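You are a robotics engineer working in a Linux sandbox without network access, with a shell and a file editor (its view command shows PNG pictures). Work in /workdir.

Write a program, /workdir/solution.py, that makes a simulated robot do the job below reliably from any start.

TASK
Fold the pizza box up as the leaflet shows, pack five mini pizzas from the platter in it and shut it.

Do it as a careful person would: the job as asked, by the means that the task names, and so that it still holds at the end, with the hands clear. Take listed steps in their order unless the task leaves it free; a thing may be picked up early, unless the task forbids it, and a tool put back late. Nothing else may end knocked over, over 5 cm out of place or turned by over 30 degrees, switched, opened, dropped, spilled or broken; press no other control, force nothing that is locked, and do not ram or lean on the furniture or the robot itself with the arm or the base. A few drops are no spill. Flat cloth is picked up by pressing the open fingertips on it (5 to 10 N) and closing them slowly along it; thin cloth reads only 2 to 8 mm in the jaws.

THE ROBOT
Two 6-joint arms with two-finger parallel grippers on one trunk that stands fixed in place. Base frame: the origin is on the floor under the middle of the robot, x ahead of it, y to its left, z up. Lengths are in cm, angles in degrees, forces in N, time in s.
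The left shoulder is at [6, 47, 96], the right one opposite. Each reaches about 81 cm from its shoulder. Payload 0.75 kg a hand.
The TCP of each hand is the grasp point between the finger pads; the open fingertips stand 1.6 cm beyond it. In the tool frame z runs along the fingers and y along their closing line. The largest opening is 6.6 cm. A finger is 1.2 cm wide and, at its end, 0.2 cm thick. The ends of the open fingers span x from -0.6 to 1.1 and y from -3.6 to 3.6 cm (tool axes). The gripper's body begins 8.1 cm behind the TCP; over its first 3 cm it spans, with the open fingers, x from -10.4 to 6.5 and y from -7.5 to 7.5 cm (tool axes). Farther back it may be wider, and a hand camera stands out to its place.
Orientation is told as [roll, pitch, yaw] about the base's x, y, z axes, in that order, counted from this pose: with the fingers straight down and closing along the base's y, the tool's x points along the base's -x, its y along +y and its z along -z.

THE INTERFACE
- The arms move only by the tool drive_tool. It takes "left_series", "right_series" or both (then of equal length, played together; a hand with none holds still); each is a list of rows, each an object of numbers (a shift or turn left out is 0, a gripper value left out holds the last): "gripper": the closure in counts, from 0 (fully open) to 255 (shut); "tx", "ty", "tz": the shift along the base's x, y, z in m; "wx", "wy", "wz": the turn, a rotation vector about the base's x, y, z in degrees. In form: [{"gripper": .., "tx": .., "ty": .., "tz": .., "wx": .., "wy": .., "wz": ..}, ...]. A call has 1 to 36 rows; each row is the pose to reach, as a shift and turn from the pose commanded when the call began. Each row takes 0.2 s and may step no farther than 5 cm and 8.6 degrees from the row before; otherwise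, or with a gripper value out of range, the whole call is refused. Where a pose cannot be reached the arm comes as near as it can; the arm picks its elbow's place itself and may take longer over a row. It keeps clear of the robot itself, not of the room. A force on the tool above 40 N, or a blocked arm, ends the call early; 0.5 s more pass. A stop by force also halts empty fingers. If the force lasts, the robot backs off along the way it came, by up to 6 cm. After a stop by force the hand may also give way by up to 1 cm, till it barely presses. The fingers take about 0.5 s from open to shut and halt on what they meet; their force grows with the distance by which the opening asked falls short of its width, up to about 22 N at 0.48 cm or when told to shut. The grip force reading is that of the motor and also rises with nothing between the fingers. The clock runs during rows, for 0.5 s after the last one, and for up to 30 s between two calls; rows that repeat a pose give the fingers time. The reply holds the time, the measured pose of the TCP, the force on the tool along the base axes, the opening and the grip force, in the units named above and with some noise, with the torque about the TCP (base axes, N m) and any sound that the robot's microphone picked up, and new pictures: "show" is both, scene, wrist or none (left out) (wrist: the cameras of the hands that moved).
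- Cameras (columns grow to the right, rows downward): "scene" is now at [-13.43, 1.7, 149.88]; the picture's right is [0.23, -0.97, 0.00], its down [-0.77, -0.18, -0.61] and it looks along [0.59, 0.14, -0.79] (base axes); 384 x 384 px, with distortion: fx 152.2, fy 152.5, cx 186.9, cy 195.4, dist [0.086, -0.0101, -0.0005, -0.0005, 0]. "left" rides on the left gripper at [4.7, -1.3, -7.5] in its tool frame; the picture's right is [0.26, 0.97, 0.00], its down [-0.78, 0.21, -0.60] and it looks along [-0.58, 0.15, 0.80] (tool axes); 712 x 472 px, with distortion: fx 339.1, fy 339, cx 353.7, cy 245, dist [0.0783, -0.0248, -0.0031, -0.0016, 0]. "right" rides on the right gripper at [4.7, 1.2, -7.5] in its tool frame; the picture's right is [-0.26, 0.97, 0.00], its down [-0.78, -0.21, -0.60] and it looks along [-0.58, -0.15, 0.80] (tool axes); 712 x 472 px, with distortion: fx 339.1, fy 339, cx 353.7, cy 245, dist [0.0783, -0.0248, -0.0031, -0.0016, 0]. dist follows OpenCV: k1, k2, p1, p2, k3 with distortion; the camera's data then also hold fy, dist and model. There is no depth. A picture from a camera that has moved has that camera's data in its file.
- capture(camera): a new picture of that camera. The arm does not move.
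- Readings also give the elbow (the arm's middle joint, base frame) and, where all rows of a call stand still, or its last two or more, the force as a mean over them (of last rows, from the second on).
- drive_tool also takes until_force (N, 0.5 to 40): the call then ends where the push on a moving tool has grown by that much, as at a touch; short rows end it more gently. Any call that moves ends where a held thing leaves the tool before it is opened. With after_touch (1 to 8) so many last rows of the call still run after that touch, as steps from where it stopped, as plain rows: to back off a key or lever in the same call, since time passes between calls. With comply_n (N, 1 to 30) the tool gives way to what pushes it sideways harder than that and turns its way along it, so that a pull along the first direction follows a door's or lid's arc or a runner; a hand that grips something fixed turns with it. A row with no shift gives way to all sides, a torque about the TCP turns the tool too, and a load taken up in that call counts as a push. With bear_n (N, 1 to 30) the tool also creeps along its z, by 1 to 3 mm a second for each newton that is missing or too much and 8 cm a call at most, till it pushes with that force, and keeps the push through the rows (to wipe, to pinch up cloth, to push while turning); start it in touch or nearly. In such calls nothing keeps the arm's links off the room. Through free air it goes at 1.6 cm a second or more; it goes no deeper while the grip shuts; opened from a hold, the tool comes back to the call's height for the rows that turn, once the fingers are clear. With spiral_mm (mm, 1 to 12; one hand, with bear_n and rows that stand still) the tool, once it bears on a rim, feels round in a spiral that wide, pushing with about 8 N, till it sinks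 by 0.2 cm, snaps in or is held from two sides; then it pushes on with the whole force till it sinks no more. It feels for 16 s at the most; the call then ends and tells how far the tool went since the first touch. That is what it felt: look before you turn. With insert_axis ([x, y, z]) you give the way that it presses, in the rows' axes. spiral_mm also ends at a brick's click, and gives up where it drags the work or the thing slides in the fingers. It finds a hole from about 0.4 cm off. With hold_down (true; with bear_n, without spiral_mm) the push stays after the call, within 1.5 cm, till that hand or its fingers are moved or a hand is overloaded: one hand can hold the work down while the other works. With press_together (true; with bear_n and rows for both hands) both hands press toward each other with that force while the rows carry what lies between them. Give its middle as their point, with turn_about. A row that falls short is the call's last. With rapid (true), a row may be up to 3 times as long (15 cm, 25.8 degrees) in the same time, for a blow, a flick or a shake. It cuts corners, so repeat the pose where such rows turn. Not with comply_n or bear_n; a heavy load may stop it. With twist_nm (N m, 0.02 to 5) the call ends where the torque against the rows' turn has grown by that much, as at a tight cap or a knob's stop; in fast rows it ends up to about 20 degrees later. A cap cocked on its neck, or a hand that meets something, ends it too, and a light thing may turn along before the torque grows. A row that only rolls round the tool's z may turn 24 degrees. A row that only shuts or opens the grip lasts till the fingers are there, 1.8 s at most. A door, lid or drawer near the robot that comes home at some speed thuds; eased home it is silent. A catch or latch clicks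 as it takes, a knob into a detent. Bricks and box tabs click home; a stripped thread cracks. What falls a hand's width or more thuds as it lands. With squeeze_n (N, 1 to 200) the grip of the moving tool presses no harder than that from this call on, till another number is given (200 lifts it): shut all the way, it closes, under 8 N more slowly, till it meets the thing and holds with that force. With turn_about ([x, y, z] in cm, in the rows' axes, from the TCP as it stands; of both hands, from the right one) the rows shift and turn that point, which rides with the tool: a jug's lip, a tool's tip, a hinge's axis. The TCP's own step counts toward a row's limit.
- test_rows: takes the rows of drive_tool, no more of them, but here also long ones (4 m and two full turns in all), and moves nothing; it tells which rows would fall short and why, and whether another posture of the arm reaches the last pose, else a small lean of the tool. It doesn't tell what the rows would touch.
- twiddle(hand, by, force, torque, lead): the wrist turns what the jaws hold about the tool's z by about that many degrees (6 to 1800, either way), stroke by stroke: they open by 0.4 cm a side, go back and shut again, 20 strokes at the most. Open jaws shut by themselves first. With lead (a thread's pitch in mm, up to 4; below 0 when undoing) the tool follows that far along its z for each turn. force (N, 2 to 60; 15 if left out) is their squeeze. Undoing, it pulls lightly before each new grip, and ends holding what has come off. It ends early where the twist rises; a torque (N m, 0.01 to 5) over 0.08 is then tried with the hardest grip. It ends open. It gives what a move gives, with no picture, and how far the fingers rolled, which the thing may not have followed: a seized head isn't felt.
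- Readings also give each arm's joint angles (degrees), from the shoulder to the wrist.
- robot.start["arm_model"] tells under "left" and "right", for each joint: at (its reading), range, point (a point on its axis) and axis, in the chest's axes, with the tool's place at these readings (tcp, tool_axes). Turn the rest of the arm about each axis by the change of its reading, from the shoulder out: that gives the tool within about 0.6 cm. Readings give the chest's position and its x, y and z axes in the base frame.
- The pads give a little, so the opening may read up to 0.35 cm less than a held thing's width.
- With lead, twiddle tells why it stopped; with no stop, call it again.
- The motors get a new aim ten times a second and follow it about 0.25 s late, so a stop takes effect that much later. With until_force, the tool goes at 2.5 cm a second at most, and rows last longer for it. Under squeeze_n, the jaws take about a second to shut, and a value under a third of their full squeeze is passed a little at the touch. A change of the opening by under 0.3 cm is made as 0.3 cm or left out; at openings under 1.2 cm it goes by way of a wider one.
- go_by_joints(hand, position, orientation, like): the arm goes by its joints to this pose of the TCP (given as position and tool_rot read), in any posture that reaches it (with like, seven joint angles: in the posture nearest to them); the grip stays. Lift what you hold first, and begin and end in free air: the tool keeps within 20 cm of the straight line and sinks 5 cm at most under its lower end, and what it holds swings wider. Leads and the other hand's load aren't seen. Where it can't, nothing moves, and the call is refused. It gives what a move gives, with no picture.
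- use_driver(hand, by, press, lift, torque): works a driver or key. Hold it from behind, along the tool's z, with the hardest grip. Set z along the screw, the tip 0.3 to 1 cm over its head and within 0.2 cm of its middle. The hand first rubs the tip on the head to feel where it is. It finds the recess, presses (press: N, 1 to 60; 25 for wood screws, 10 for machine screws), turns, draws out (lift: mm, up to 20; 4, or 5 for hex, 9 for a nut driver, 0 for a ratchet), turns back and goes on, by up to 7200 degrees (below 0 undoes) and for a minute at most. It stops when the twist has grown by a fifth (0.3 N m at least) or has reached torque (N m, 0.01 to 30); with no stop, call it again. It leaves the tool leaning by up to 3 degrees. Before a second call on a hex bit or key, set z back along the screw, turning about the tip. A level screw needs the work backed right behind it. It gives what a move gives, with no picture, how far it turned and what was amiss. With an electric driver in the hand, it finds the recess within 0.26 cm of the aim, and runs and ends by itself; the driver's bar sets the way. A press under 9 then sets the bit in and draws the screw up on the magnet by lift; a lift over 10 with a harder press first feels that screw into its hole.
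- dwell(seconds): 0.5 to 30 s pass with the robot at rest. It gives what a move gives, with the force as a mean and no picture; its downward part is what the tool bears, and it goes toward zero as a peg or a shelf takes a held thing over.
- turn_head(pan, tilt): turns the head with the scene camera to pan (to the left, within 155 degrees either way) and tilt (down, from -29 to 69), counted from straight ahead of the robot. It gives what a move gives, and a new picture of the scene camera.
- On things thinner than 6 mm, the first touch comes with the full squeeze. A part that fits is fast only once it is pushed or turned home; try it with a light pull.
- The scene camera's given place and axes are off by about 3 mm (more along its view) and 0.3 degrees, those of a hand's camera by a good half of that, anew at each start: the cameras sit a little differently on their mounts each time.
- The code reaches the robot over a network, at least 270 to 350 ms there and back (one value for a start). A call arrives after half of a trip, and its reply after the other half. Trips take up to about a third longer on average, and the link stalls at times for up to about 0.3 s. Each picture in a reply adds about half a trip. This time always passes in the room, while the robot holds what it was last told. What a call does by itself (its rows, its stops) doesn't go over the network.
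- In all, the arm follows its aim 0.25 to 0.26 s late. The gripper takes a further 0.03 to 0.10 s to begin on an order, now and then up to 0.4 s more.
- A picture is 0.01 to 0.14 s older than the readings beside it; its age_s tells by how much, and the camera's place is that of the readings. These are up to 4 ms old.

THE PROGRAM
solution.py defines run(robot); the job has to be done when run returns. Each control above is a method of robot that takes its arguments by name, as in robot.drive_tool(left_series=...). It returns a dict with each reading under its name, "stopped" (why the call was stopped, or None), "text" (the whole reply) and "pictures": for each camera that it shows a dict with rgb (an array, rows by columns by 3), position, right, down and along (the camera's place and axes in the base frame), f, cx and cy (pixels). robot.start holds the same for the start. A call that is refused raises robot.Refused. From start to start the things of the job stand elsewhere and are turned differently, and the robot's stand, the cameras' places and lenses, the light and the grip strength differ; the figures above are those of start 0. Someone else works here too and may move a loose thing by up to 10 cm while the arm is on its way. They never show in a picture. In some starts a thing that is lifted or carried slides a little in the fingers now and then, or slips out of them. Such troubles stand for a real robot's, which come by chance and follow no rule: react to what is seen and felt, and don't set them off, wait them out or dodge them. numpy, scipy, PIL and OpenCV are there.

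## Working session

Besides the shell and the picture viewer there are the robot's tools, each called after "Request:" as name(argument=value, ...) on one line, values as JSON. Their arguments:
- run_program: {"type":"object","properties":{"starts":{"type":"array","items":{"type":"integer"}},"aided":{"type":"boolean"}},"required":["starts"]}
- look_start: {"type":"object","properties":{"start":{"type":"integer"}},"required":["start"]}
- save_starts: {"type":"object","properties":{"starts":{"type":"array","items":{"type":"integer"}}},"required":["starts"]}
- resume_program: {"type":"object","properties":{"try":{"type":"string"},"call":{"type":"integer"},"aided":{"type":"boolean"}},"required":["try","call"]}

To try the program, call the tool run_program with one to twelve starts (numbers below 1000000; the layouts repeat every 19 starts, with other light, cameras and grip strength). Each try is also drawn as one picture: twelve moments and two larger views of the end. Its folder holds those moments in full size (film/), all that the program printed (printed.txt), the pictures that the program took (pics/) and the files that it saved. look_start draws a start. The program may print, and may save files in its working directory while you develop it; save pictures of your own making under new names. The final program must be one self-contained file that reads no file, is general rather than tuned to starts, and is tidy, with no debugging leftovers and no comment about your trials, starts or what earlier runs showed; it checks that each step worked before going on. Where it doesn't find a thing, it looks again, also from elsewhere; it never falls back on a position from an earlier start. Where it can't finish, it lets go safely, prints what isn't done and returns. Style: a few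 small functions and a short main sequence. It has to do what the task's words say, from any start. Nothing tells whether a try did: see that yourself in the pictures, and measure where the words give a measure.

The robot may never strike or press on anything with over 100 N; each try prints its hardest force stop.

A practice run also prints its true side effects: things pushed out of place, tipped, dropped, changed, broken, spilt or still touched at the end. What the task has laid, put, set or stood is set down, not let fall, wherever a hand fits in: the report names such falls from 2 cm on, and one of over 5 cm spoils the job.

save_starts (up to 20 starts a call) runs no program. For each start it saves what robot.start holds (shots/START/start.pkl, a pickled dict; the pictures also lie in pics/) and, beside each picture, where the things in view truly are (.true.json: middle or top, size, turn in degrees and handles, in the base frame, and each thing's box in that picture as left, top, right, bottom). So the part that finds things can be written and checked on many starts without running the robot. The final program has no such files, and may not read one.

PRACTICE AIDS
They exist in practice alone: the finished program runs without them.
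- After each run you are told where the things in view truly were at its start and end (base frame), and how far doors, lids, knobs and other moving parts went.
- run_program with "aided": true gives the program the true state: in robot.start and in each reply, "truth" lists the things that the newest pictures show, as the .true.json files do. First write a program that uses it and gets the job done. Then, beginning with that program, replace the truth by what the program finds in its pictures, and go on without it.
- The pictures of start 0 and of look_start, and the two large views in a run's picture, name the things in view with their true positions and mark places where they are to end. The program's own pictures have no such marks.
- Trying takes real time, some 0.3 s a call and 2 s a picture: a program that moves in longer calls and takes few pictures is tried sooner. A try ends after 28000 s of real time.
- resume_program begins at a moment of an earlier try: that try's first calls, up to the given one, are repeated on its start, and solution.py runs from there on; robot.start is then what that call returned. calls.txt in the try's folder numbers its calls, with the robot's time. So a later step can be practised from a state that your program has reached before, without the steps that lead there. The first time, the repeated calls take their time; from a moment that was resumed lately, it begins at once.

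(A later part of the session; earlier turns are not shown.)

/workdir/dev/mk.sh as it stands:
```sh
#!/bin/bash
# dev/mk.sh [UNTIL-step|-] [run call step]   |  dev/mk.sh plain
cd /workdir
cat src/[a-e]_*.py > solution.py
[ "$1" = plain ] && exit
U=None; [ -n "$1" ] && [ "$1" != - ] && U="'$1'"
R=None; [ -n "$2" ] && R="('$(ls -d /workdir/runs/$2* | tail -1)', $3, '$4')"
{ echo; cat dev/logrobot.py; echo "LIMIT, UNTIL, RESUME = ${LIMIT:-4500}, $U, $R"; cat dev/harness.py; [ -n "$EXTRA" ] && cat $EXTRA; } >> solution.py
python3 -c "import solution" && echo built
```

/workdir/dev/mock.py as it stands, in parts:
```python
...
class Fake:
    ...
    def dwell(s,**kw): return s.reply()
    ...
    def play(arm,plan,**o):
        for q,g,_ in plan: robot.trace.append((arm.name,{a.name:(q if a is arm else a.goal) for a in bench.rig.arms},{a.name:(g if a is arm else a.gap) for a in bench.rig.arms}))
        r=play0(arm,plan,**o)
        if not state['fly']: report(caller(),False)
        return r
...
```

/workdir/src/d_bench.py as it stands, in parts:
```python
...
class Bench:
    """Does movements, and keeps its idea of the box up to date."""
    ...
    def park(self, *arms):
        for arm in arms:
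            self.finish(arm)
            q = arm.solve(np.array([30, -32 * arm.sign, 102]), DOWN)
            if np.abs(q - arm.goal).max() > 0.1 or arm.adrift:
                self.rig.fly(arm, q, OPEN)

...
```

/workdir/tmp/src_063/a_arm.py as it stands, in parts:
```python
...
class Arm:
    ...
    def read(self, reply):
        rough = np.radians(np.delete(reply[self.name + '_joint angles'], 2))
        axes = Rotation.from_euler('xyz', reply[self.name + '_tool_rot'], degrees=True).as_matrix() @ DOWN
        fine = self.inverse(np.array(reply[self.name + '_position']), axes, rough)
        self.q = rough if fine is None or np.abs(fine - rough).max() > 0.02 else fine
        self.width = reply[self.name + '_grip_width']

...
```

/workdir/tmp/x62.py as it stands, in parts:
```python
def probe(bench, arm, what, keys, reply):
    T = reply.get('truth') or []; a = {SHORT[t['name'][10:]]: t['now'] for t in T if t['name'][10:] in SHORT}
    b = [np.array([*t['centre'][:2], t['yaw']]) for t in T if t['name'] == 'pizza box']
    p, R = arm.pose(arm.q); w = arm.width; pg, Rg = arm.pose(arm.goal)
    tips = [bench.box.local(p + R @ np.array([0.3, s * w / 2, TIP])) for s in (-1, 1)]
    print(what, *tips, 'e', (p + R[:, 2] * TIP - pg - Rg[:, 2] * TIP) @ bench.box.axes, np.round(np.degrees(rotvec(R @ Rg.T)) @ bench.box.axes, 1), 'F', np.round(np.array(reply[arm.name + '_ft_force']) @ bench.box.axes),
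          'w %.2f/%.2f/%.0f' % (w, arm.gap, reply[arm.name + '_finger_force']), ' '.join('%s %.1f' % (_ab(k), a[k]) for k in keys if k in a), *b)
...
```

```bash
cd /workdir && cat src/d_bench.py; cat dev/harness.py
```

```text
# ---------------------------------------------------------------- the robot at the table

HEAD_AIMS = (5, 55), (-20, 58), (30, 58)
MIDDLE = np.array([0, 8.0, 0])
FARTHEST_X = 64.5
SHOVES = {False: ('wing+', flat((13.15, 28)), flat((0, -12))), True: ('front', flat((9.25, -18.3)), flat((0, 24)))}


class Bench:
    """Does movements, and keeps its idea of the box up to date."""

    def __init__(self, robot):
        self.robot, self.rig = robot, Rig(robot)
        self.left, self.right = self.rig.arms
        self.box, self.home, self.guesses = Box([40, 10, TABLE], 0), None, [{}]
        self.todo, self.firmness = {arm: [] for arm in self.rig.arms}, 1.0

    def other(self, arm):
        return self.left if arm is self.right else self.right

    def azimuth(self, arm, point):
        """The direction from a shoulder to a point, both in the box's axes."""
        return heading(point - self.box.local(arm.shoulder))

    def plan(self, arm, stages):
        p, axes, gap, _ = self.box.hand(stages[0][0][0])
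        plans, row = [], (arm.solve(p, axes), gap, NO_PUSH)
        for poses, step, turn, options in stages:
            poses = [(p, axes, gap, push * self.firmness) for p, axes, gap, push in map(self.box.hand, poses)]
            plans.append((arm.line(row, poses, step, turn), options))
            row = plans[-1][0][-1]
        return plans

    def begin(self, arm, movements):
        """Fly to the start of the first of these movements that the arm can follow to its end, clear of the other arm."""
        self.finish(arm)
        for stages in movements:
            try:
                plans = self.plan(arm, stages)
            except OutOfReach:
                continue
            first = plans[0][0]
            if arm.clearance(first, self.other(arm)) > 1.3:
                self.rig.fly(arm, *first[0][:2])
                self.todo[arm] = plans
                return
        raise OutOfReach("out of the %s hand's reach" % arm.name)

    def go_on(self, arm, count=1):
        """Play the next stages of the arm's movement."""
        for _ in range(count):
            plan, options = self.todo[arm].pop(0)
            reply = self.rig.play(arm, plan, **options)
        return reply

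    def repeat(self, arm, done, tries=4):
        """Play the next stage again and again; gives whether it had its effect."""
        plan, options = self.todo[arm].pop(0)
        return any(self.rig.play(arm, plan, **options) and done() for _ in range(tries))

    def go_until(self, arm, done):
        """Play no more stages than it takes, and then the last one."""
        for _ in self.todo[arm][:-1]:
            if not done():
                self.go_on(arm)
        del self.todo[arm][:-1]
        self.finish(arm)

    def finish(self, arm):
        return self.go_on(arm, len(self.todo[arm])) if self.todo[arm] else None

    def do(self, arm, movements):
        self.begin(arm, movements)
        return self.finish(arm)

    def hold(self, arm, v, force, tilt):
        """Hold the base down with one hand, until that hand is given something else to do."""
        point = np.array([0, v, CARD])
        if not self.todo[arm]:
            self.begin(arm, (pressing(point, pointing(self.azimuth(arm, point) + 10 * arm.sign, tilt + more), force) for more in (0, 5, 10, 15)))
            self.go_on(arm)

    def park(self, *arms):
        for arm in arms:
            self.finish(arm)
            q = arm.solve(np.array([30, -32 * arm.sign, 102]), DOWN)
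            if np.abs(q - arm.goal).max() > 0.1 or arm.adrift:
                self.rig.fly(arm, q, OPEN)

    def let_go(self):
        """Give up the present movements: loosen both grips and lift the hands straight up."""
        for arm in self.rig.arms:
            self.todo[arm], (p, axes) = [], arm.pose(arm.goal)
            gap = min(arm.width + 1.3 * (arm.width > 0.1), OPEN)
            lifts = [0.3] * 4 + list(steps(0.3, max(TABLE + 15 - p[2], 1), 3))
            for count in range(len(lifts), 0, -1):
                try:
                    plan = arm.line((arm.goal, gap, NO_PUSH), [(p + UP * h, axes, gap, NO_PUSH) for h in lifts[:count]], 1.5)
                    self.rig.play(arm, plan, squeeze_n=200)
                    break
                except Trouble:
                    continue

    def photograph(self, arm, poses):
        """A picture of the hand camera from the first of these poses that the arm reaches."""
        return self.do(arm, ([stage(p, show='wrist')] for p in poses))['pictures'][arm.name]

    def view(self, arm, target, distance, tilt, azimuth):
        """A view of a point of the box, just ahead of the fingertips."""
        picture = self.photograph(arm, (pose(target, pointing(azimuth, tilt + more), [-2, 0, distance], OPEN) for more in (0, 7, -7, 14, -14, 21)))
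        return View(picture, *arm.camera(picture, arm.q))

    def overview(self, attempt=0):
        """A view of the whole table from the head."""
        pan, tilt = HEAD_AIMS[attempt % len(HEAD_AIMS)]
        picture = self.robot.turn_head(pan=pan, tilt=tilt)['pictures']['scene']
        return View(picture, *camera_of(picture))

    def expect(self, *guesses):
        """Note how creases may be after the next movement: each guess gives for some a likely, lowest and highest angle."""
        self.guesses = guesses

    def guessed(self, guess):
        return self.box.but(angles={name: likely for name, (likely, _, _) in guess.items()})

    def look(self, arm, target, distance=18, tilt=20, facing=None):
        """Measure the box's place with a hand camera. Creases that may have moved get a further view, from aside or facing this way."""
        target = np.array(target, float)
        azimuth = self.azimuth(arm, target)
        further = (distance + 4, tilt - 12, azimuth + 40 * arm.sign) if facing is None else (16, 5, facing)
        views = [self.view(arm, target, *further)] if any(self.guesses) else []
        for farther, aside in ((0, 0), (7, -20), (7, 20)):
            views.append(self.view(arm, target, distance + farther, tilt, azimuth + aside * arm.sign))
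            fits = [track(views, self.guessed(guess), {name: angles[1:] for name, angles in guess.items()}) for guess in self.guesses]
            fit = max(fits, key=Fit.evidence)
            if fit.good:
                self.box, self.guesses = fit.box, [{}]
                return views[-1]
        raise Trouble('the box is not where it was')

    def search(self, turn, within):
        """Find the box roughly with the head camera, turned and shifted by no more than this."""
        self.park(*self.rig.arms)
        for attempt in range(len(HEAD_AIMS)):
            view = self.overview(attempt)
            box = find_box(view, [self.guessed(guess).but(turn=a) for guess in self.guesses for a in np.arange(-turn, turn, 3)], within)
            if box:
                self.box = Box(box.place, box.yaw, self.box.angles)
                return view
        raise Trouble('the box is nowhere to be seen')

    def off_home(self):
        """The shift, in the box's axes, and the turn that would bring the box to its place."""
        return flat(self.box.local(self.home.world(MIDDLE)) - MIDDLE), wrapped(self.home.yaw - self.box.yaw)

    def at_home(self, distance, angle):
        shift, turn = self.off_home()
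        return np.linalg.norm(shift) <= distance and abs(turn) <= angle

    def slide(self, shift):
        """Shift the box with a hand that presses on its base."""
        arm = self.left if self.box.angles['back'] < 8 else self.right
        spot = np.array([0, 1.0 if arm is self.left else -2.0, 0])
        azimuth = self.azimuth(arm, spot + shift / 2)
        self.park(self.other(arm))
        self.do(arm, (dragging([spot, spot + shift * 1.15], pointing(azimuth, tilt)) for tilt in (12, 20, 28, 35)))
        self.box = self.box.but(self.box.axes @ shift)
        self.look(arm, spot, 22)

    def swing(self, turn):
        """Turn the box by drawing the far edge of one of its ends nearer; gives whether a hand had room for that."""
        name, edge, pivot = SHOVES[turn < 0]
        points = [edge + ACROSS * 1.8] + [pivot + rz(np.radians(a)) @ (edge - pivot) for a in np.linspace(0, turn, 5)]
        place = self.box.world(points[0])
        if self.box.angles[name] > 10 or place[0] > FARTHEST_X:
            return False
        arm = min(self.rig.arms, key=lambda arm: np.linalg.norm(place - arm.shoulder))
        self.park(self.other(arm))
        self.do(arm, (shoving(points, pointing(self.azimuth(arm, edge), tilt)) for tilt in (5, 15, 25, 35)))
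        self.box = self.box.but(self.box.axes @ (pivot - rz(np.radians(turn)) @ pivot), turn)
        self.look(arm, MIDDLE, 22)
        return True

    def nudge_home(self, angle):
        shift, turn = self.off_home()
        if abs(turn) <= angle or np.linalg.norm(shift) > 6 or not self.swing(np.clip(turn, -16, 16)):
            self.slide(shift)

    def move_box(self, home, distance, angle):
        """Give the box a new place and bring it there."""
        self.home = home
        self.insist('slide the box into place', lambda: self.at_home(distance, angle), lambda _: self.nudge_home(angle), tries=10, at_home=False)

    def recover(self):
        """Take the hands away and find the box anew; creases that were in doubt stay so."""
        guesses = self.guesses
        self.let_go()
        self.search(45, 16)
        if self.box.angles['back'] < 8:
            self.look(self.left, MIDDLE / 2, 24)
        else:
            self.look(self.right, (0, -4, 2), 26, 35)
        self.park(*self.rig.arms)
        self.guesses = guesses

    def insist(self, aim, done, action, inspect=lambda: None, tries=4, at_home=True):
        """Act and inspect till it has had its effect.

        A box that has strayed is slid back first. After trouble it is sought anew, and after too much force the hands press less.
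        """
        trouble, firmness = None, 1.0
        for attempt in range(tries):
            try:
                if trouble:
                    self.recover()
                    inspect()
                if done():
                    return
                if at_home and not self.at_home(*(1.5, 5) if isinstance(trouble, OutOfReach) else (3, 12)):
                    self.move_box(self.home, 1.2, 5 if self.box.angles['front'] < 10 else 12)
                    self.park(*self.rig.arms)
                trouble, self.firmness = None, firmness
                action(attempt)
                inspect()
            except Trouble as new_trouble:
                trouble, firmness = new_trouble, max(firmness - 0.1 * ('passed its limit' in str(new_trouble)), 0.8)
                print('Trying again to %s: %s' % (aim, trouble))
            self.firmness = 1.0
        if trouble or not done():
            raise Trouble('could not ' + aim)


# ---------------------------------------------------------------- getting ready

SHOTS = (0, 14, 19, 15, 0), (6, 8, 14, 10, 60), (-6, 6, 14, 20, -50), (3, 2, 9, 35, 15), (2, 10, 12, 5, 110), (-3, 10, 16, 25, -20)
WORK_X, PACK_X = 41.5, 40.5
SINK = 0.04


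def take_shots(bench, arm):
    """Pictures of the flat blank with the wrist in many postures."""
    shots, end = [], np.sign(bench.box.local(arm.shoulder)[1])
    for u, v, height, tilt, roll in SHOTS:
        point = np.array([u, v * end, height])
        axes = (pointing(bench.azimuth(arm, point), tilt + more, -roll * arm.sign) for more in (0, 10, 20, 30))
        try:
            picture = bench.photograph(arm, (pose(point, a, np.zeros(3), OPEN) for a in axes))
        except OutOfReach:
            continue
        shots.append((arm, arm.q, picture))
        arm.learn_softness()
    bench.park(arm)
    return shots


def touch_blank(bench, arm):
    """The arm's readings with its fingertips on the flat blank."""
    point = np.array([0, 13 * np.sign(bench.box.local(arm.shoulder)[1]), 0])
    bench.begin(arm, (pressing(point, pointing(bench.azimuth(arm, point), tilt), 8) for tilt in (5, 15, 25, 35)))
    bench.go_on(arm)
    touch = arm, arm.q
    bench.park(arm)
    return touch


def fit_arms(arms, sights, touches, box):
    """Set the arms' errors so that all sights and touches of the box agree; gives the box and each sight's misfit."""
    def placed(x):
        return Box(box.place + x[:3], box.yaw + x[3])

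    def misfits(x):
        moved = placed(x)
        for arm, error in zip(arms, x[4:].reshape(len(arms), -1)):
            arm.error = error
        for arm, q, picture, fit in sights:
            axes, eye = arm.camera(picture, q)
            turn = rotvec(box.axes @ moved.axes.T @ axes @ fit.views[0].axes.T)
            spread = fit.covariance[:6, :6] + np.diag([np.radians(0.08)] * 3 + [0.04] * 3) ** 2
            yield np.linalg.solve(np.linalg.cholesky(spread), np.r_[turn, box.world(moved.local(eye)) - fit.views[0].eye] - fit.nudges[0])
        for p, axes in (arm.pose(q) for arm, q in touches):
            yield [(moved.local(p + axes @ lowest(axes, 0))[2] - CARD + SINK) / 0.04]

    size = np.r_[2, 2, 0.4, 6, np.tile(ERROR_SIZE, len(arms))]
    best = least_squares(lambda x: np.concatenate([*misfits(x), x / size]), np.zeros(len(size)), loss='soft_l1', f_scale=2.5,
                         x_scale=size, max_nfev=25).x
    return placed(best), [np.sqrt(np.mean(np.square(miss))) for miss in misfits(best)]


def calibrate(bench, arms):
    """Learn how far the hands truly are from their readings, with the blank as a target."""
    for _ in range(3):
        shots = [shot for arm in arms for shot in take_shots(bench, arm)]
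        for camera, reaches in (((4, 1.5), (50, 30, 16, 8, 5, 4)), ((2, 1), (24, 12, 6, 4))):
            sights = [(arm, q, picture, Fit([View(picture, *arm.camera(picture, q))], bench.box, camera, (0.001, 0.001), {}, reaches))
                      for arm, q, picture in shots]
            sights, target = [sight for sight in sights if sight[3].count >= 30], bench.box
            bench.box, misfit = fit_arms(arms, sights, [], target)
        if all(sum(sight[0] is arm and miss < 2 for sight, miss in zip(sights, misfit)) >= 5 for arm in arms):
            bench.box, _ = fit_arms(arms, sights, [touch_blank(bench, arm) for arm in arms], target)
            return
        bench.search(45, 16)
    raise Trouble('could not get a steady sight of the blank')


def free_place(view, box, x, front, first_y):
    """A square pose of the box, as near to the right hand as the platter allows; front is how far its end reaches."""
    cells = np.dstack([GRID, np.full(GRID.shape[:2], box.place[2])])[card_map(view) > 0]
    others = cells[~covers(box, view.eye, cells, 2.5) & ~covers(Box(box.place, box.yaw), view.eye, cells, 2.5)]
    for y in np.arange(first_y, first_y + 12):
        ahead = others - [x, y, 0]
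        if np.sum((np.abs(ahead[:, 0]) < 12) & (ahead[:, 1] > -front - 3) & (ahead[:, 1] < 0)) < 6:
            break
    return Box([x, y, box.place[2]], 0, box.angles)


def lay_out(bench):
    """Find the blank and lay it where both hands can work on it."""
    view = bench.search(180, 60)
    goal = free_place(view, bench.box, WORK_X, 20.2, 6)
    calibrate(bench, bench.rig.arms)
    bench.move_box(goal, 1, 3)
    bench.park(*bench.rig.arms)


# ================================================================ DEV HARNESS
import pickle, traceback, sys
np.set_printoptions(precision=2, suppress=True, linewidth=200)
SHORT = {'left side': 'side-', 'right side': 'side+', 'left front ear': 'front ear-', 'right front ear': 'front ear+', 'left back ear': 'back ear-', 'right back ear': 'back ear+',
         'front wall': 'front', 'wall top': 'top', 'inner wall': 'inner', 'back wall': 'back', 'lid': 'lid', 'lid flap': 'flap', 'left lid wing': 'wing-', 'right lid wing': 'wing+'}
def _ab(n): return n.replace('front ear', 'fe').replace('back ear', 'be')
_plain_run = run
_out = []
def print(*a, **k):
    import builtins
    if not _out: _out.append(open('dev.txt', 'w'))
    builtins.print(*a, file=_out[0], flush=True)
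    if str(a[0]).startswith(('END', 'Stopped', 'Traceback')): builtins.print(*a)
def run(robot):
    log = Log(robot, LIMIT); base = RESUME[1] if RESUME else 0; last = {}
    put0 = log.put
    def put(name, kw, rep):
        last['rep'] = rep; put0(name, kw, rep)
        if rep.get('stopped') or 'heard' in rep.get('text', '') or 'out of reach' in rep.get('text', ''):
            print('  #%d %s' % (base + log.n - 1, rep.get('stopped') or ''), *[l[:120] for l in rep['text'].split('\n') if 'heard' in l or 'out of reach' in l])
    log.put = put
    def truth():
        T = last['rep'].get('truth') or []
        b = [np.array([*t['centre'][:2], t['yaw']]) for t in T if t['name'] == 'pizza box']
        return (b[0] if b else None), {SHORT[t['name'][10:]]: t['now'] for t in T if t['name'][10:] in SHORT}
    def state(bench):
        return dict(arms=[dict(vars(a)) for a in bench.rig.arms], heard=bench.rig.heard, todo=[bench.todo[a] for a in bench.rig.arms],
                    boxes=[b and (b.place, b.yaw, b.angles) for b in (bench.box, bench.home)], guesses=bench.guesses, step=last.get('step'),
                    more={k: v for k, v in vars(bench).items() if k not in ('robot', 'rig', 'left', 'right', 'box', 'home', 'guesses', 'todo')})
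    def save(bench): pickle.dump(state(bench), open('st_%03d.pkl' % (base + log.n - 1), 'wb'))
    def show(bench, what):
        b, a = truth(); box = bench.box
        err = '' if b is None else 'err %.2f %.2f %.1f' % (*(box.place[:2] - b[:2]), wrapped(box.yaw - b[2]))
        pairs = ['%s %.0f/%s' % (_ab(n), v, '%.0f' % a[n] if n in a else '?') for n, v in box.angles.items()
                 if n in last.get('unsure', ()) or abs(v - a.get(n, v)) > 4]
        print('#%d %.0fs %s (%.1f %.1f %.0f) %s %s | %s' % (base + log.n - 1, last.get('clock', 0), what, *box.place[:2], box.yaw, err, last.get('fit', ''), ' '.join(pairs)), flush=True)
        last['fit'] = ''
    def caller(): return [f.name for f in traceback.extract_stack()[:-2] if f.name not in ('<lambda>', 'insist')][-1]
    look0, search0, track0, insist0, calib0, fit0 = Bench.look, Bench.search, track, Bench.insist, calibrate, fit_arms
    def look(self, *a, **k):
        last['unsure'] = [n for g in self.guesses for n in g]
        log.note = dict(look=state(self), args=(a[0].name, a[1:]))
        try: return look0(self, *a, **k)
        finally: last['clock'] = last['rep'].get('clock', 0); show(self, caller()); save(self)
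    def search(self, *a, **k):
        try: return search0(self, *a, **k)
        finally: show(self, 'search')
    def tracked(*a, **k):
        f = track0(*a, **k); last['fit'] = last.get('fit', '') + '[%d %.2f]' % (f.count, f.agreement); return f
    def calib(bench, arms):
        try: calib0(bench, arms)
        finally:
            show(bench, 'calibrated z %.2f' % bench.box.place[2]); save(bench)
            for a in arms: print('   ', a.name, np.degrees(a.error[:6]), a.error[6:9], np.degrees(a.error[9:]), a.softness[:, 1:3].ravel())
    def fitted(arms, sights, touches, box):
        before = [round(float((p + R @ lowest(R, 0))[2] - last['bench'].box.place[2] - CARD), 2) for p, R in (a.pose(q) for a, q in touches)]
        r = fit0(arms, sights, touches, box); print('    misfit', ' '.join('%s%.1f' % (s[0].name[0], m) for s, m in zip(sights + touches, r[1])), before); return r
    Bench.look, Bench.search = look, search; globals().update(track=tracked, calibrate=calib, fit_arms=fitted)
    init0 = Bench.__init__
    def init(self, robot):
        init0(self, robot); last['bench'] = self
        if RESUME:
            s = pickle.load(open(RESUME[0] + '/st_%03d.pkl' % RESUME[1], 'rb'))
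            for a, d, t in zip(self.rig.arms, s['arms'], s['todo']): vars(a).update(d); self.todo[a] = t
            self.box, self.home = [b and Box(*b) for b in s['boxes']]; self.guesses, self.rig.heard = s['guesses'], s['heard']; vars(self).update(s['more'])
    Bench.__init__ = init
    names = [s.__name__ for s in STEPS]
    first = names.index(RESUME[2]) if RESUME else 0
    def wrap(step):
        def go(bench):
            last['step'] = step.__name__; save(bench); print('== %s at #%d' % (step.__name__, base + log.n - 1), flush=True); step(bench)
        go.__name__ = step.__name__; return go
    globals()['STEPS'] = [wrap(s) for s in STEPS[first:names.index(UNTIL) + 1 if UNTIL else None]]
    try: _plain_run(log)
    except Exception: print(traceback.format_exc())
    r = log.capture(camera='scene'); b, a = truth()
    print('END', b, ' '.join('%s %.0f' % (_ab(n), v) for n, v in a.items()))
```

```bash
cd /workdir && cat src/a_arm.py | sed -n 1,300p
```

```text
"""Fold a pizza box from its flat blank, pack five mini pizzas in it and shut it.

Lengths are in cm, forces in N, angles in degrees; joint vectors are in radians.
The box's own axes are u (across), v (from the front wall to the lid) and z (up).
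"""
import cv2
import numpy as np
from scipy.optimize import least_squares
from scipy.spatial.transform import Rotation

UP = np.array([0.0, 0.0, 1.0])
NO_PUSH = np.zeros(3)


class Trouble(Exception):
    """A step did not go as planned."""


class OutOfReach(Trouble):
    """An arm cannot follow a movement."""


# ---------------------------------------------------------------- rotations

def rz(a):
    c, s = np.cos(a), np.sin(a)
    return np.array([[c, -s, 0], [s, c, 0], [0, 0, 1.0]])


def ry(a):
    c, s = np.cos(a), np.sin(a)
    return np.array([[c, 0, s], [0, 1.0, 0], [-s, 0, c]])


def rotvec(turn):
    return Rotation.from_matrix(turn).as_rotvec()


def rotation(vector):
    return Rotation.from_rotvec(vector).as_matrix()


def cos_sin(degrees):
    return np.cos(np.radians(degrees)), np.sin(np.radians(degrees))


def heading(v):
    return np.degrees(np.arctan2(v[1], v[0]))


def wrapped(degrees):
    return (degrees + 180) % 360 - 180


def steps(first, last, size):
    """Values after first, up to last, no more than size apart."""
    return np.linspace(first, last, int(abs(last - first) / size) + 2)[1:]


# ---------------------------------------------------------------- the arms

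DOWN = np.diag([-1.0, 1.0, -1.0])
OPEN = 6.6
TIP = 1.6
UPPER_ARM, FOREARM, HAND, ELBOW_BEND = 30.594, 30.0, 19.97, np.radians(11.31)
LIMITS = np.radians([[-175, 175], [-104, 70], [26, 178], [-175, 175], [-105, 126], [-175, 175]])
GIVE = np.radians([0.75, 0.15, 0.15, 0.8, 0.4, 0.0]) / 100
FINGER_BALLS = (0.15, 1.1, 0.5), (0.4, 0, 0.8), (0.7, -1.6, 1.15), (0.9, -3.6, 1.7), (0.7, -6.0, 2.3)
BODY_BALLS = ([(0, y, -9.5, 2.4) for y in (-5.8, -3, 0, 3, 5.8)] + [(0, 0, z, 3.3) for z in (-12.5, -16, -20)]
              + [(-8.0, 0, -11.3, 3.0), (-4.5, 0, -12.3, 1.6), (5.2, 1.2, -8.3, 1.5), (3, 1.0, -9.5, 1.3)])
ERROR_SIZE = np.r_[np.radians([1, 1, 1, 2.5, 2.5, 2.5]), [0.2] * 3, np.radians([0.2, 0.2, 0.2, 0.1, 0.5])]


def pointing(azimuth, tilt, roll=0.0):
    """Tool axes with the fingers leaning by tilt from straight down toward azimuth."""
    return rz(np.radians(azimuth)) @ ry(-np.radians(tilt)) @ rz(np.radians(roll)) @ DOWN


class Arm:
    """Kinematics of one arm, with the errors of its readings and the sag of its soft joints.

    error holds six joint offsets, the shift and turn of the hand camera, and two bends under weight.
    """

    def __init__(self, name, reply):
        self.name, self.sign = name, 1.0 if name == 'right' else -1.0
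        self.shoulder = np.array([6.0, -47.0 * self.sign, 96.0])
        self.error, self.softness, self.lags = np.zeros(14), np.ones((2, 6)), []
        self.gap = OPEN
        self.read(reply)
        self.halt()

    def read(self, reply):
        rough = np.radians(np.delete(reply[self.name + '_joint angles'], 2))
        axes = Rotation.from_euler('xyz', reply[self.name + '_tool_rot'], degrees=True).as_matrix() @ DOWN
        fine = self.inverse(np.array(reply[self.name + '_position']), axes, rough)
        self.q = rough if fine is None or np.abs(fine - rough).max() > 0.02 else fine
        self.width = reply[self.name + '_grip_width']

    def halt(self):
        """Take the present place as the goal; the commanded pose is then known only roughly."""
        self.goal, self.way, self.push, self.adrift = self.q.copy(), np.zeros(6), NO_PUSH, True
        self.command = self.forward(self.q + self.lead(self.q))

    def chain(self, q):
        """TCP, tool axes, and the axis and place of each joint."""
        s = self.sign
        waist = rz(s * q[0])
        elbow = self.shoulder + waist @ ry(q[1] + ELBOW_BEND)[:, 2] * UPPER_ARM
        fore = waist @ ry(q[1] + q[2])
        wrist = elbow + fore[:, 2] * FOREARM
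        rolled = fore @ rz(s * q[3])
        axes = rolled @ ry(q[4]) @ rz(s * q[5])
        hinges = np.array([s * UP, waist[:, 1], waist[:, 1], s * fore[:, 2], rolled[:, 1], s * axes[:, 2]])
        return wrist + axes[:, 2] * HAND, axes, hinges, np.array([self.shoulder] * 2 + [elbow] + [wrist] * 3)

    def forward(self, q):
        return self.chain(q)[:2]

    def inverse(self, p, axes, near):
        w = p - axes[:, 2] * HAND - self.shoulder
        span = np.linalg.norm(w)
        if span > UPPER_ARM + FOREARM - 0.05:
            return None
        waist = np.arctan2(w[1], w[0])
        elbow = np.arccos(np.clip((span ** 2 - UPPER_ARM ** 2 - FOREARM ** 2) / (2 * UPPER_ARM * FOREARM), -1, 1))
        upper = np.arctan2(np.hypot(w[0], w[1]), w[2]) - np.arctan2(FOREARM * np.sin(elbow), UPPER_ARM + FOREARM * np.cos(elbow))
        m = (rz(waist) @ ry(upper + elbow)).T @ axes
        rolls, pitch = np.arctan2([m[1, 2], m[2, 1]], [m[0, 2], -m[2, 0]]), np.arccos(np.clip(m[2, 2], -1, 1))
        postures = []
        for flip in (0, 1):
            a, b = self.sign * ((rolls + flip * np.pi + np.pi) % (2 * np.pi) - np.pi)
            postures.append(np.array([self.sign * waist, upper - ELBOW_BEND, elbow + ELBOW_BEND, a, pitch * (1 - 2 * flip), b]))
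        return postures[0] if near is None else min(postures, key=lambda q: np.abs(q - near).sum())

    def balls(self, q, gap):
        """Balls (x, y, z, radius) that roughly fill the hand and the forearm."""
        p, axes, _, places = self.chain(q)
        hand = np.array([(0.3, side * (gap / 2 + y), z, r) for side in (-1, 1) for y, z, r in FINGER_BALLS] + BODY_BALLS) * [1, self.sign, 1, 1]
        return np.vstack([np.c_[p + hand[:, :3] @ axes.T, hand[:, 3]], np.c_[np.linspace(places[3], places[2], 8), np.full(8, 3.0)]])

    def clearance(self, plan, other):
        """How near the rows of a plan bring this arm to the other one."""
        mine, others = np.vstack([self.balls(q, gap) for q, gap, _ in plan])[:, None], other.balls(other.goal, other.gap)
        return (np.linalg.norm(mine[..., :3] - others[:, :3], axis=-1) - mine[..., 3] - others[:, 3]).min()

    def weight(self, q):
        """Torque of the arm's own weight at each joint, in N m."""
        _, axes, hinges, places = self.chain(q)
        torque = np.zeros(6)
        for mass, centre, joints in ((0.8, (places[1] + places[2]) / 2, 2), (0.9, places[2] * 0.45 + places[3] * 0.55, 3),
                                     (0.75, places[3] + axes[:, 2] * 8, 6)):
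            arm = centre - places
            torque[:joints] += mass * 0.0981 * (hinges[:, 1] * arm[:, 0] - hinges[:, 0] * arm[:, 1])[:joints]
        return torque

    def offset(self, q):
        """True joint angles less their readings."""
        torque = self.weight(q)
        return self.error[:6] + [0, 0, self.error[12] * (torque[2] - 3.3), 0, self.error[13] * torque[4], 0]

    def pose(self, q):
        """The true TCP and tool axes at the readings q."""
        return self.forward(q + self.offset(q))

    def solve(self, p, axes, near=None):
        """The readings at which the tool truly has this pose."""
        q = self.inverse(p, axes, near)
        if q is None or np.any(q < LIMITS[:, 0]) or np.any(q > LIMITS[:, 1]):
            raise OutOfReach('the %s hand cannot reach %s' % (self.name, np.round(p)))
        return q - self.offset(q)

    def camera(self, picture, q):
        """The true axes and place of the hand camera in a picture taken at the readings q."""
        (p0, axes0), (p1, axes1), (axes, eye) = self.forward(q), self.pose(q), camera_of(picture)
        return axes1 @ rotation(self.error[9:12]) @ axes0.T @ axes, p1 + axes1 @ (axes0.T @ (eye - p0) + self.error[6:9])

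    def sag_and_friction(self, q):
        torque = self.weight(q)
        return np.radians([-0.148 * torque * [0, 1, 1, 0, 0, 0],
                           self.way * (np.abs(torque) * [0, 0.112, 0.125, 0, 0, 0] + [0.1, 0, 0, 0.2, 0.19, 0.2])])

    def lead(self, q):
        """How far the command has to run ahead for the joints to come to rest at q."""
        return (self.sag_and_friction(q) * self.softness).sum(0)

    def strain(self, q, push):
        """The further lead that makes the fingertips push with this force."""
        p, axes, hinges, places = self.chain(q)
        return GIVE * (np.cross(hinges, p + axes[:, 2] * TIP - places) @ push)

    def learn_softness(self):
        """Refit the sag and friction of shoulder and elbow from a free move that has just ended."""
        self.lags.append((self.sag_and_friction(self.goal), self.inverse(*self.command, self.goal) - self.q))
        for j in (1, 2):
            model = np.array([parts[:, j] for parts, _ in self.lags]) / np.radians(0.2)
            found = np.array([lag[j] for _, lag in self.lags]) / np.radians(0.2)
            self.softness[:, j] = np.linalg.solve(model.T @ model + 25 * np.eye(2), model.T @ found + 25)

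    def aim(self, q, gap, push):
        """Make q the goal; gives the pose and gap to command for it."""
        strain = self.strain(q, push)
        moved = q + strain - self.goal - self.strain(self.goal, self.push)
        self.way = np.clip(self.way + moved / np.radians(0.12), -1, 1)
        if push[2] < -9:
            self.way[1:3] = np.sign(strain[1:3])
        self.goal, self.push, self.gap = q, push, gap
        return (*self.forward(q + self.lead(q) + strain), self.gap)

    def line(self, row, poses, step=1.0, turn=5.0):
        """A plan of rows (joints, gap, push) from a row along straight lines through poses (TCP, axes, gap, push)."""
        q, _, push0 = row
        (p0, axes0), plan = self.pose(q), []
        for p, axes, gap, push in poses:
            spin = rotvec(axes @ axes0.T)
            count = max(np.linalg.norm(p - p0) / step, np.linalg.norm(push - push0) / 8, np.degrees(np.linalg.norm(spin)) / turn)
            for s in np.linspace(0, 1, int(count - 0.02) + 2)[1:]:
                before, q = q, self.solve(p0 + (p - p0) * s, rotation(spin * s) @ axes0, q)
                if np.abs(q - before).max() > 0.5:
                    raise OutOfReach('the %s wrist would flip near %s' % (self.name, np.round(p)))
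                plan.append((q, gap, push0 + (push - push0) * s))
            p0, axes0, push0 = p, axes, push
        return plan

    def swing(self, q1, gap):
        """A plan of rows that turns all joints evenly to q1, in a low arch."""
        q0 = self.goal
        poses = [self.forward(q0 + (q1 - q0) * s) for s in np.linspace(0, 1, 11)]
        count = 10 * max(max(np.linalg.norm(a[0] - b[0]) / 2.8, np.degrees(np.linalg.norm(rotvec(a[1] @ b[1].T))) / 6)
                         for a, b in zip(poses, poses[1:]))
        arch = np.array([0, -min(0.006 * count, 0.06), 0, 0, 0, 0])
        return [(q0 + (q1 - q0) * s + arch * np.sin(np.pi * s), gap, NO_PUSH) for s in np.linspace(0, 1, int(count) + 2)[1:]]


class Rig:
    """Sends plans to the robot and keeps track of what each arm was told."""

    def __init__(self, robot):
        self.robot, self.heard = robot, ''
        self.arms = self.left, self.right = Arm('left', robot.start), Arm('right', robot.start)

    def call(self, control, **arguments):
        try:
            reply = control(**arguments)
        except self.robot.Refused as refusal:
            for arm in self.arms:
                arm.halt()
            raise Trouble(refusal) from None
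        for arm in self.arms:
            arm.read(reply)
        self.heard += ''.join(line for line in reply['text'].split('\n') if line.startswith('heard'))
        return reply

    def restate(self, arm, like):
        """Command the arm's pose anew, in full, after the robot has changed it."""
        p, axes = arm.command
        self.call(self.robot.go_by_joints, hand=arm.name, position=p.tolist(), like=np.insert(np.degrees(like), 2, 0).tolist(),
                  orientation=Rotation.from_matrix(axes @ DOWN).as_euler('xyz', degrees=True).tolist())
        arm.adrift = False

    def fly(self, arm, q, gap):
        """Go through free air to the joints q."""
        self.play(arm, arm.swing(q, gap))
        if arm.adrift or np.abs(arm.q - q).max() > 0.35:
            self.restate(arm, q)

    def play(self, arm, plan, **options):
        """Play a plan of one arm; gives the last reply. Card that springs from the fingers is no reason to give up."""
        rows = self.spaced(arm.command, [arm.aim(*row) for row in plan])
        for _ in range(len(rows) // 36 + 8):
            reply = self.call(self.robot.drive_tool, **{arm.name + '_series': [self.row(arm, *row) for row in rows[:36]]}, **options)
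            stop = reply['stopped']
            if stop and 'left the tool' not in stop:
                for each in self.arms:
                    each.halt()
                raise Trouble(stop)
            done = min(int(stop.split('row ')[1].split()[0]) if stop else 36, len(rows))
            arm.command, rows = rows[done - 1][:2], rows[done:]
            arm.adrift |= 'out of reach' in reply['text']
            for each in self.arms if stop else ():
                self.restate(each, each.q)
            if not rows:
                return reply
        raise Trouble('the move kept being stopped')

    @staticmethod
    def spaced(was, rows):
        """The poses to command, with more put in where one row would step too far."""
        spaced = []
        for p, axes, gap in rows:
            shift, spin = p - was[0], rotvec(axes @ was[1].T)
            count = int(max(np.linalg.norm(shift) / 4.8, np.linalg.norm(spin) / 0.145))
            spaced += [(was[0] + shift * s, rotation(spin * s) @ was[1], gap) for s in np.linspace(0, 1, count + 2)[1:]]
            was = p, axes
        return spaced

    @staticmethod
    def row(arm, p, axes, gap):
        values = np.clip(255 * (1 - gap / OPEN), 0, 255), *(p - arm.command[0]) / 100, *np.degrees(rotvec(axes @ arm.command[1].T))
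        return dict(zip(('gripper', 'tx', 'ty', 'tz', 'wx', 'wy', 'wz'), map(float, values)))
```

```bash
cd /workdir && grep -n "==" runs/063_start16/dev.txt | tail -3; sed -n '/== shut/,$p' runs/063_start16/dev.txt | head -40; cat tmp/x62.py | head -60
```

```text
35:== raise_lid at #239
53:== pack at #398
59:== shut at #473
== shut at #473
#484 1391s tuck_lid (41.2 0.0 -1) err 0.79 0.03 0.1 [170 0.66][134 0.28][178 0.72][125 0.20] | top 83/88 back 88/? lid 70/67 flap 54/57 wing- 95/89
#498 1435s look (41.3 -0.7 -0) err 0.77 0.07 -0.4 [113 0.45][294 0.76][139 0.27][169 0.10] | top 83/88 back 50/? lid 52/52 flap 48/45
#500 1441s look (41.3 -0.8 -0) err 0.84 0.03 -0.4 [127 0.62] | top 83/88
#514 1484s tuck_lid (41.3 -0.8 -0) err -1.26 9.83 -11.4 [55 0.04][42 0.04][44 0.02][32 0.02][44 0.01][38 0.02][53 0.05][37 0.03][37 0.01][48 0.03][68 0.03][45 0.03] | back 49/73 lid 52/57 flap 46/45 be- 96/107 be+ 93/107
Trying again to shut the lid: the box is not where it was
#519 1484s search (41.0 -8.0 6) err -1.60 2.60 -5.4  | top 83/88 back 49/? lid 52/54 flap 46/45
#527 1528s recover (41.0 -8.0 6) err -1.60 2.60 -5.4 [15 0.01][13 0.00][10 0.00][30 0.06][58 0.23][60 0.08][22 0.02][44 0.04][57 0.17][59 0.09][33 0.03][47 0.04] | top 83/88 back 49/53 lid 52/54 flap 46/45
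Trying again to shut the lid: the box is not where it was
#531 1528s search (41.0 -7.0 6) err -1.60 3.60 -5.4  | top 83/88 back 49/? lid 52/54 flap 46/45
#539 1567s recover (41.0 -7.0 6) err -1.60 3.60 -5.4 [43 0.07][20 0.00][22 0.00][35 0.08][47 0.05][16 0.02][33 0.03][52 0.05][38 0.01][37 0.02][42 0.03][51 0.06] | top 83/88 back 49/53 lid 52/54 flap 46/45
Trying again to shut the lid: the box is not where it was
#543 1567s search (41.0 -7.0 6) err -1.60 3.60 -5.4  | top 83/88 back 49/? lid 52/54 flap 46/45
#551 1605s recover (41.0 -7.0 6) err -1.60 3.60 -5.4 [9 0.00][7 0.00][9 0.00][35 0.07][43 0.14][13 0.01][14 0.01][39 0.04][32 0.01][15 0.01][43 0.02][15 0.01] | top 83/88 back 49/53 lid 52/54 flap 46/45
Trying again to shut the lid: the box is not where it was
Stopped: could not shut the lid. Not done: shut.
END [ 42.6 -10.6  11. ] flap 45 lid 54 wing- 87 wing+ 94 back 53 be- 92 be+ 91 top 88
def probe(bench, arm, what, keys, reply):
    T = reply.get('truth') or []; a = {SHORT[t['name'][10:]]: t['now'] for t in T if t['name'][10:] in SHORT}
    b = [np.array([*t['centre'][:2], t['yaw']]) for t in T if t['name'] == 'pizza box']
    p, R = arm.pose(arm.q); w = arm.width; pg, Rg = arm.pose(arm.goal)
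    tips = [bench.box.local(p + R @ np.array([0.3, s * w / 2, TIP])) for s in (-1, 1)]
    print(what, *tips, 'e', (p + R[:, 2] * TIP - pg - Rg[:, 2] * TIP) @ bench.box.axes, np.round(np.degrees(rotvec(R @ Rg.T)) @ bench.box.axes, 1), 'F', np.round(np.array(reply[arm.name + '_ft_force']) @ bench.box.axes),
          'w %.2f/%.2f/%.0f' % (w, arm.gap, reply[arm.name + '_finger_force']), ' '.join('%s %.1f' % (_ab(k), a[k]) for k in keys if k in a), *b)
def stepwise(bench, arm, keys, chunk, stages=None):
    k = 0
    while bench.todo[arm]:
        plan, options = bench.todo[arm].pop(0)
        n = chunk if stages is None or k in stages else len(plan)
        for i in range(0, len(plan), n):
            probe(bench, arm, '%d.%d' % (k, i), keys, bench.rig.play(arm, plan[i:i + n], **options))
        k += 1

LAY = {9:(37.5,3.2,95),13:(40.6,9.8,115),15:(36.1,2.5,125),5:(41.7,12,135),3:(45.9,6.6,105),6:(46.6,15.2,115),18:(42.4,7.4,95),16:(34.3,5,145),2:(36.3,11.6,110),12:(40.1,6.6,105)}
_last = {}
_call0 = Rig.call
def _call(self, control, **a):
    r = _call0(self, control, **a)
    if r.get('truth'):
        _last.setdefault('ta', {}).update({SHORT[t['name'][10:]]: t['now'] for t in r['truth'] if t['name'][10:] in SHORT})
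        _last['tb'] = ([np.array([*t['centre'][:2], t['yaw']]) for t in r['truth'] if t['name'] == 'pizza box'] + [_last.get('tb')])[0]
    return r
Rig.call = _call
def _layout(bench):
    b = [t['centre'] for t in bench.robot.start['truth'] if t['name'] == 'pizza box'][0]
    return min(LAY, key=lambda k: np.hypot(LAY[k][0] - b[0], LAY[k][1] - b[1]))
_rep0 = Bench.repeat
def _repeat(self, arm, done, tries=4):
    ok = _rep0(self, arm, done, tries)
    if _layout(self) in (12, 3) and not _last.get('forced'):
        _last['forced'] = 1; print('FORCED'); return False
    return ok
Bench.repeat = _repeat
_curl0 = curl
def curl(bench, arm, name, least, top, lean):
    if name == 'flap':
        top = LAY[_layout(bench)][2]; least = spring_back(top) - 9; print('FLAP TOP', top)
    _curl0(bench, arm, name, least, top, lean)
def shut(bench):
    left, right = bench.rig.arms
    def lid_guess(back, lid):
        return {'back': (back, back - 8, back + 8), 'lid': (lid, lid - 12, lid + 12)}
    angles = bench.box.angles; print('FLAP REST', angles['flap'], _last.get('ta',{}).get('flap'))
    bench.begin(right, (pressing(np.array([0, -9.9, WALL]), pointing(85 - more, 42), 10, FORWARD * 10 + UP * 4) for more in (0, 10, 20)))
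    bench.go_on(right)
    bench.expect(lid_guess(88, 70), lid_guess(50, 40), lid_guess(21, 0))
    bench.begin(left, (swinging_lid(angles['back'], angles['lid'], azimuth) for azimuth in (-75, -65, -55)))
    bench.go_on(left)
    bench.finish(right)
    bench.go_on(left)
    bench.look(right, (0, -10, 4), 16, 40)
    angles = bench.box.angles
    bench.expect(lid_guess(88, 92), lid_guess(54, 57), lid_guess(70, 70))
    bench.begin(right, (tucking_flap(angles['back'] + angles['lid'], angles['flap'], lean) for lean in leans(3)))
    bench.go_on(right)
    bench.begin(left, (backing(azimuth) for azimuth in (-80, -65)))
    bench.go_on(left)
```

```bash
cd /workdir && head -16 tmp/x62.py | sed -n 1,15p > tmp/xlib.py && cat > tmp/x64.py <<'EOF'
exec(open('/workdir/tmp/xlib.py').read()) if False else None
EOF
cat tmp/xlib.py > tmp/x64.py
cat >> tmp/x64.py <<'EOF'
_last = {}
_fin0 = Bench.finish
def _finish(self, arm):
    if arm is self.right and _last.get('tuck') and self.todo[arm]:
        _last['tuck'] = False
        while self.todo[arm]:
            plan, options = self.todo[arm].pop(0)
            for i in range(0, len(plan), 6):
                probe(self, arm, '%d' % i, ('back', 'lid', 'flap'), self.rig.play(arm, plan[i:i + 6], show='scene' if i % 12 == 0 else 'none', **options))
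        return
    return _fin0(self, arm)
Bench.finish = _finish
_back0 = backing
def backing(azimuth):
    _last['tuck'] = True
    return _back0(azimuth)
_shut0 = shut
def shut(bench):
    _shut0(bench)
    bench.park(*bench.rig.arms); bench.robot.dwell(seconds=15)
STEPS = STEPS[:-1] + (shut,)
EOF
EXTRA=tmp/x64.py python3 dev/mock.py 16 2>&1 | tail -5; EXTRA=tmp/x64.py LIMIT=3300 dev/mk.sh - 063_start16 473 shut
```

```text
42 [-0.4 -8.   5.7] [-0.4 -3.5  8. ] e [-0.7  0.9  0.2] [ 0.4 -0.   0.9] F [0. 0. 0.] w 5.10/4.50/0 
48 [-0.1 -8.9  4.9] [-0.1 -4.4  7.4] e [-0.4  0.5  0.1] [ 0.2 -0.   0.5] F [0. 0. 0.] w 5.10/4.50/0 
54 [  0.3 -10.2   5. ] [ 0.3 -5.8  7.5] e [0. 0. 0.] [ 0. -0.  0.] F [0. 0. 0.] w 5.10/4.50/0 
0 [  0.3 -13.2  10. ] [ 0.3 -8.8 12.5] e [0. 0. 0.] [ 0. -0. -0.] F [0. 0. 0.] w 5.10/4.50/0 
16 done calls 421 clock 1194 pics 107 
built
```

Request:
resume_program(try="063_start16", call=473, aided=true)

```text
start 16: the program ran to its end; ended at 1740 s after 134 calls; force stops 0; side effects: pizza box lid is still touched; picture: runs/064_start16/film.png
truly, at the start (base frame, cm): pizza box middle [34.3, 5.0, 74.1], turned 2.0 degrees; mini pizza middle [49.1, -42.9, 76.0], turned 113.0 degrees; pizza box inside top [34.3, 5.2, 74.3], turned 2.0 degrees; mini pizza middle [40.0, -40.6, 76.0], turned 43.0 degrees; mini pizza middle [45.3, -26.3, 76.0], turned -167.0 degrees; mini pizza middle [47.2, -34.6, 76.0], turned -27.0 degrees; mini pizza middle [38.1, -32.3, 76.0], turned -97.0 degrees; pizza box front wall middle [34.9, -7.5, 74.1], turned to -0.0 degrees (shut 90.0, open 0.0); pizza box wall top middle [35.0, -10.3, 74.1], turned to -0.0 degrees (shut 90.0, open 0.0); platter middle [43.1, -35.5, 74.6], turned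 -167.0 degrees; pizza box inner wall middle [35.1, -12.9, 74.1], turned to 0.0 degrees (shut 90.0, open 0.0); pizza box right side middle [46.4, 5.6, 74.1], turned to 0.0 degrees (shut 90.0, open 0.0); pizza box right front ear middle [46.9, -7.2, 74.1], turned to -0.0 degrees (shut 90.0, open 0.0); pizza box left side middle [22.3, 4.5, 74.1], turned to 0.0 degrees (shut 90.0, open 0.0); pizza box left front ear middle [22.8, -8.2, 74.1], turned to -0.0 degrees (shut 90.0, open 0.0); pizza box back wall middle [33.8, 17.6, 74.1], turned to -0.0 degrees (shut 90.0, open 0.0)
truly, at the end (base frame, cm): pizza box middle [40.8, -2.2, 74.1], turned -1.0 degrees; mini pizza middle [45.0, -3.6, 75.1], turned -136.0 degrees; pizza box inside top [40.8, -2.0, 74.3], turned -1.0 degrees; mini pizza middle [35.3, -3.4, 75.1], turned -46.0 degrees; mini pizza middle [40.6, -7.7, 75.1], turned 28.0 degrees; mini pizza middle [45.7, -8.9, 75.1], turned 80.0 degrees; mini pizza middle [35.4, -8.7, 75.1], turned 160.0 degrees; pizza box lid middle [41.0, 6.5, 87.2], turned to 53.5 degrees (shut 90.0, open 0.0); pizza box right lid wing middle [49.9, 4.4, 86.7], turned to 95.5 degrees (shut 90.0, open 0.0); pizza box wall top middle [40.5, -12.1, 79.0], turned to 87.1 degrees (shut 90.0, open 0.0); pizza box lid flap middle [40.8, 0.6, 95.9], turned to 68.5 degrees (shut 90.0, open 0.0); pizza box left lid wing middle [31.7, 4.8, 86.7], turned to 89.4 degrees (shut 90.0, open 0.0); pizza box front wall middle [40.5, -12.4, 76.6], turned to 89.4 degrees (shut 90.0, open 0.0); pizza box inner wall middle [40.5, -11.7, 76.6], turned to 92.0 degrees (shut 90.0, open 0.0); pizza box back wall middle [41.0, 9.1, 76.2], turned to 60.1 degrees (shut 90.0, open 0.0); pizza box right back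 ear middle [48.0, 7.4, 76.6], turned to 90.8 degrees (shut 90.0, open 0.0)
truly, parts that move: pizza box front wall turns from 90 (shut) to 0 (open) degrees: -0 at the start, -0.1 to 99.7 on the way, 89.4 at the end; pizza box wall top turns from 90 (shut) to 0 (open) degrees: -0 at the start, -0 to 88.1 on the way, 87.1 at the end; pizza box inner wall turns from 90 (shut) to 0 (open) degrees: 0 at the start, 0 to 111.6 on the way, 92 at the end; pizza box right side turns from 90 (shut) to 0 (open) degrees: 0 at the start, 0 to 138.1 on the way, 89.1 at the end; pizza box right front ear turns from 90 (shut) to 0 (open) degrees: -0 at the start, -4.4 to 140.8 on the way, 89.6 at the end; pizza box left side turns from 90 (shut) to 0 (open) degrees: 0 at the start, 0 to 137.2 on the way, 89.1 at the end; pizza box left front ear turns from 90 (shut) to 0 (open) degrees: -0 at the start, -5.1 to 144.1 on the way, 89.6 at the end; pizza box back wall turns from 90 (shut) to 0 (open) degrees: -0 at the start, -0.1 to 90.6 on the way, 60.1 at the end
Stopped: could not shut the lid. Not done: shut.
END [40.8 -2.2 -1. ] lid 54 wing+ 96 top 87 flap 68 wing- 89 front 89 inner 92 back 60 be+ 91
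```

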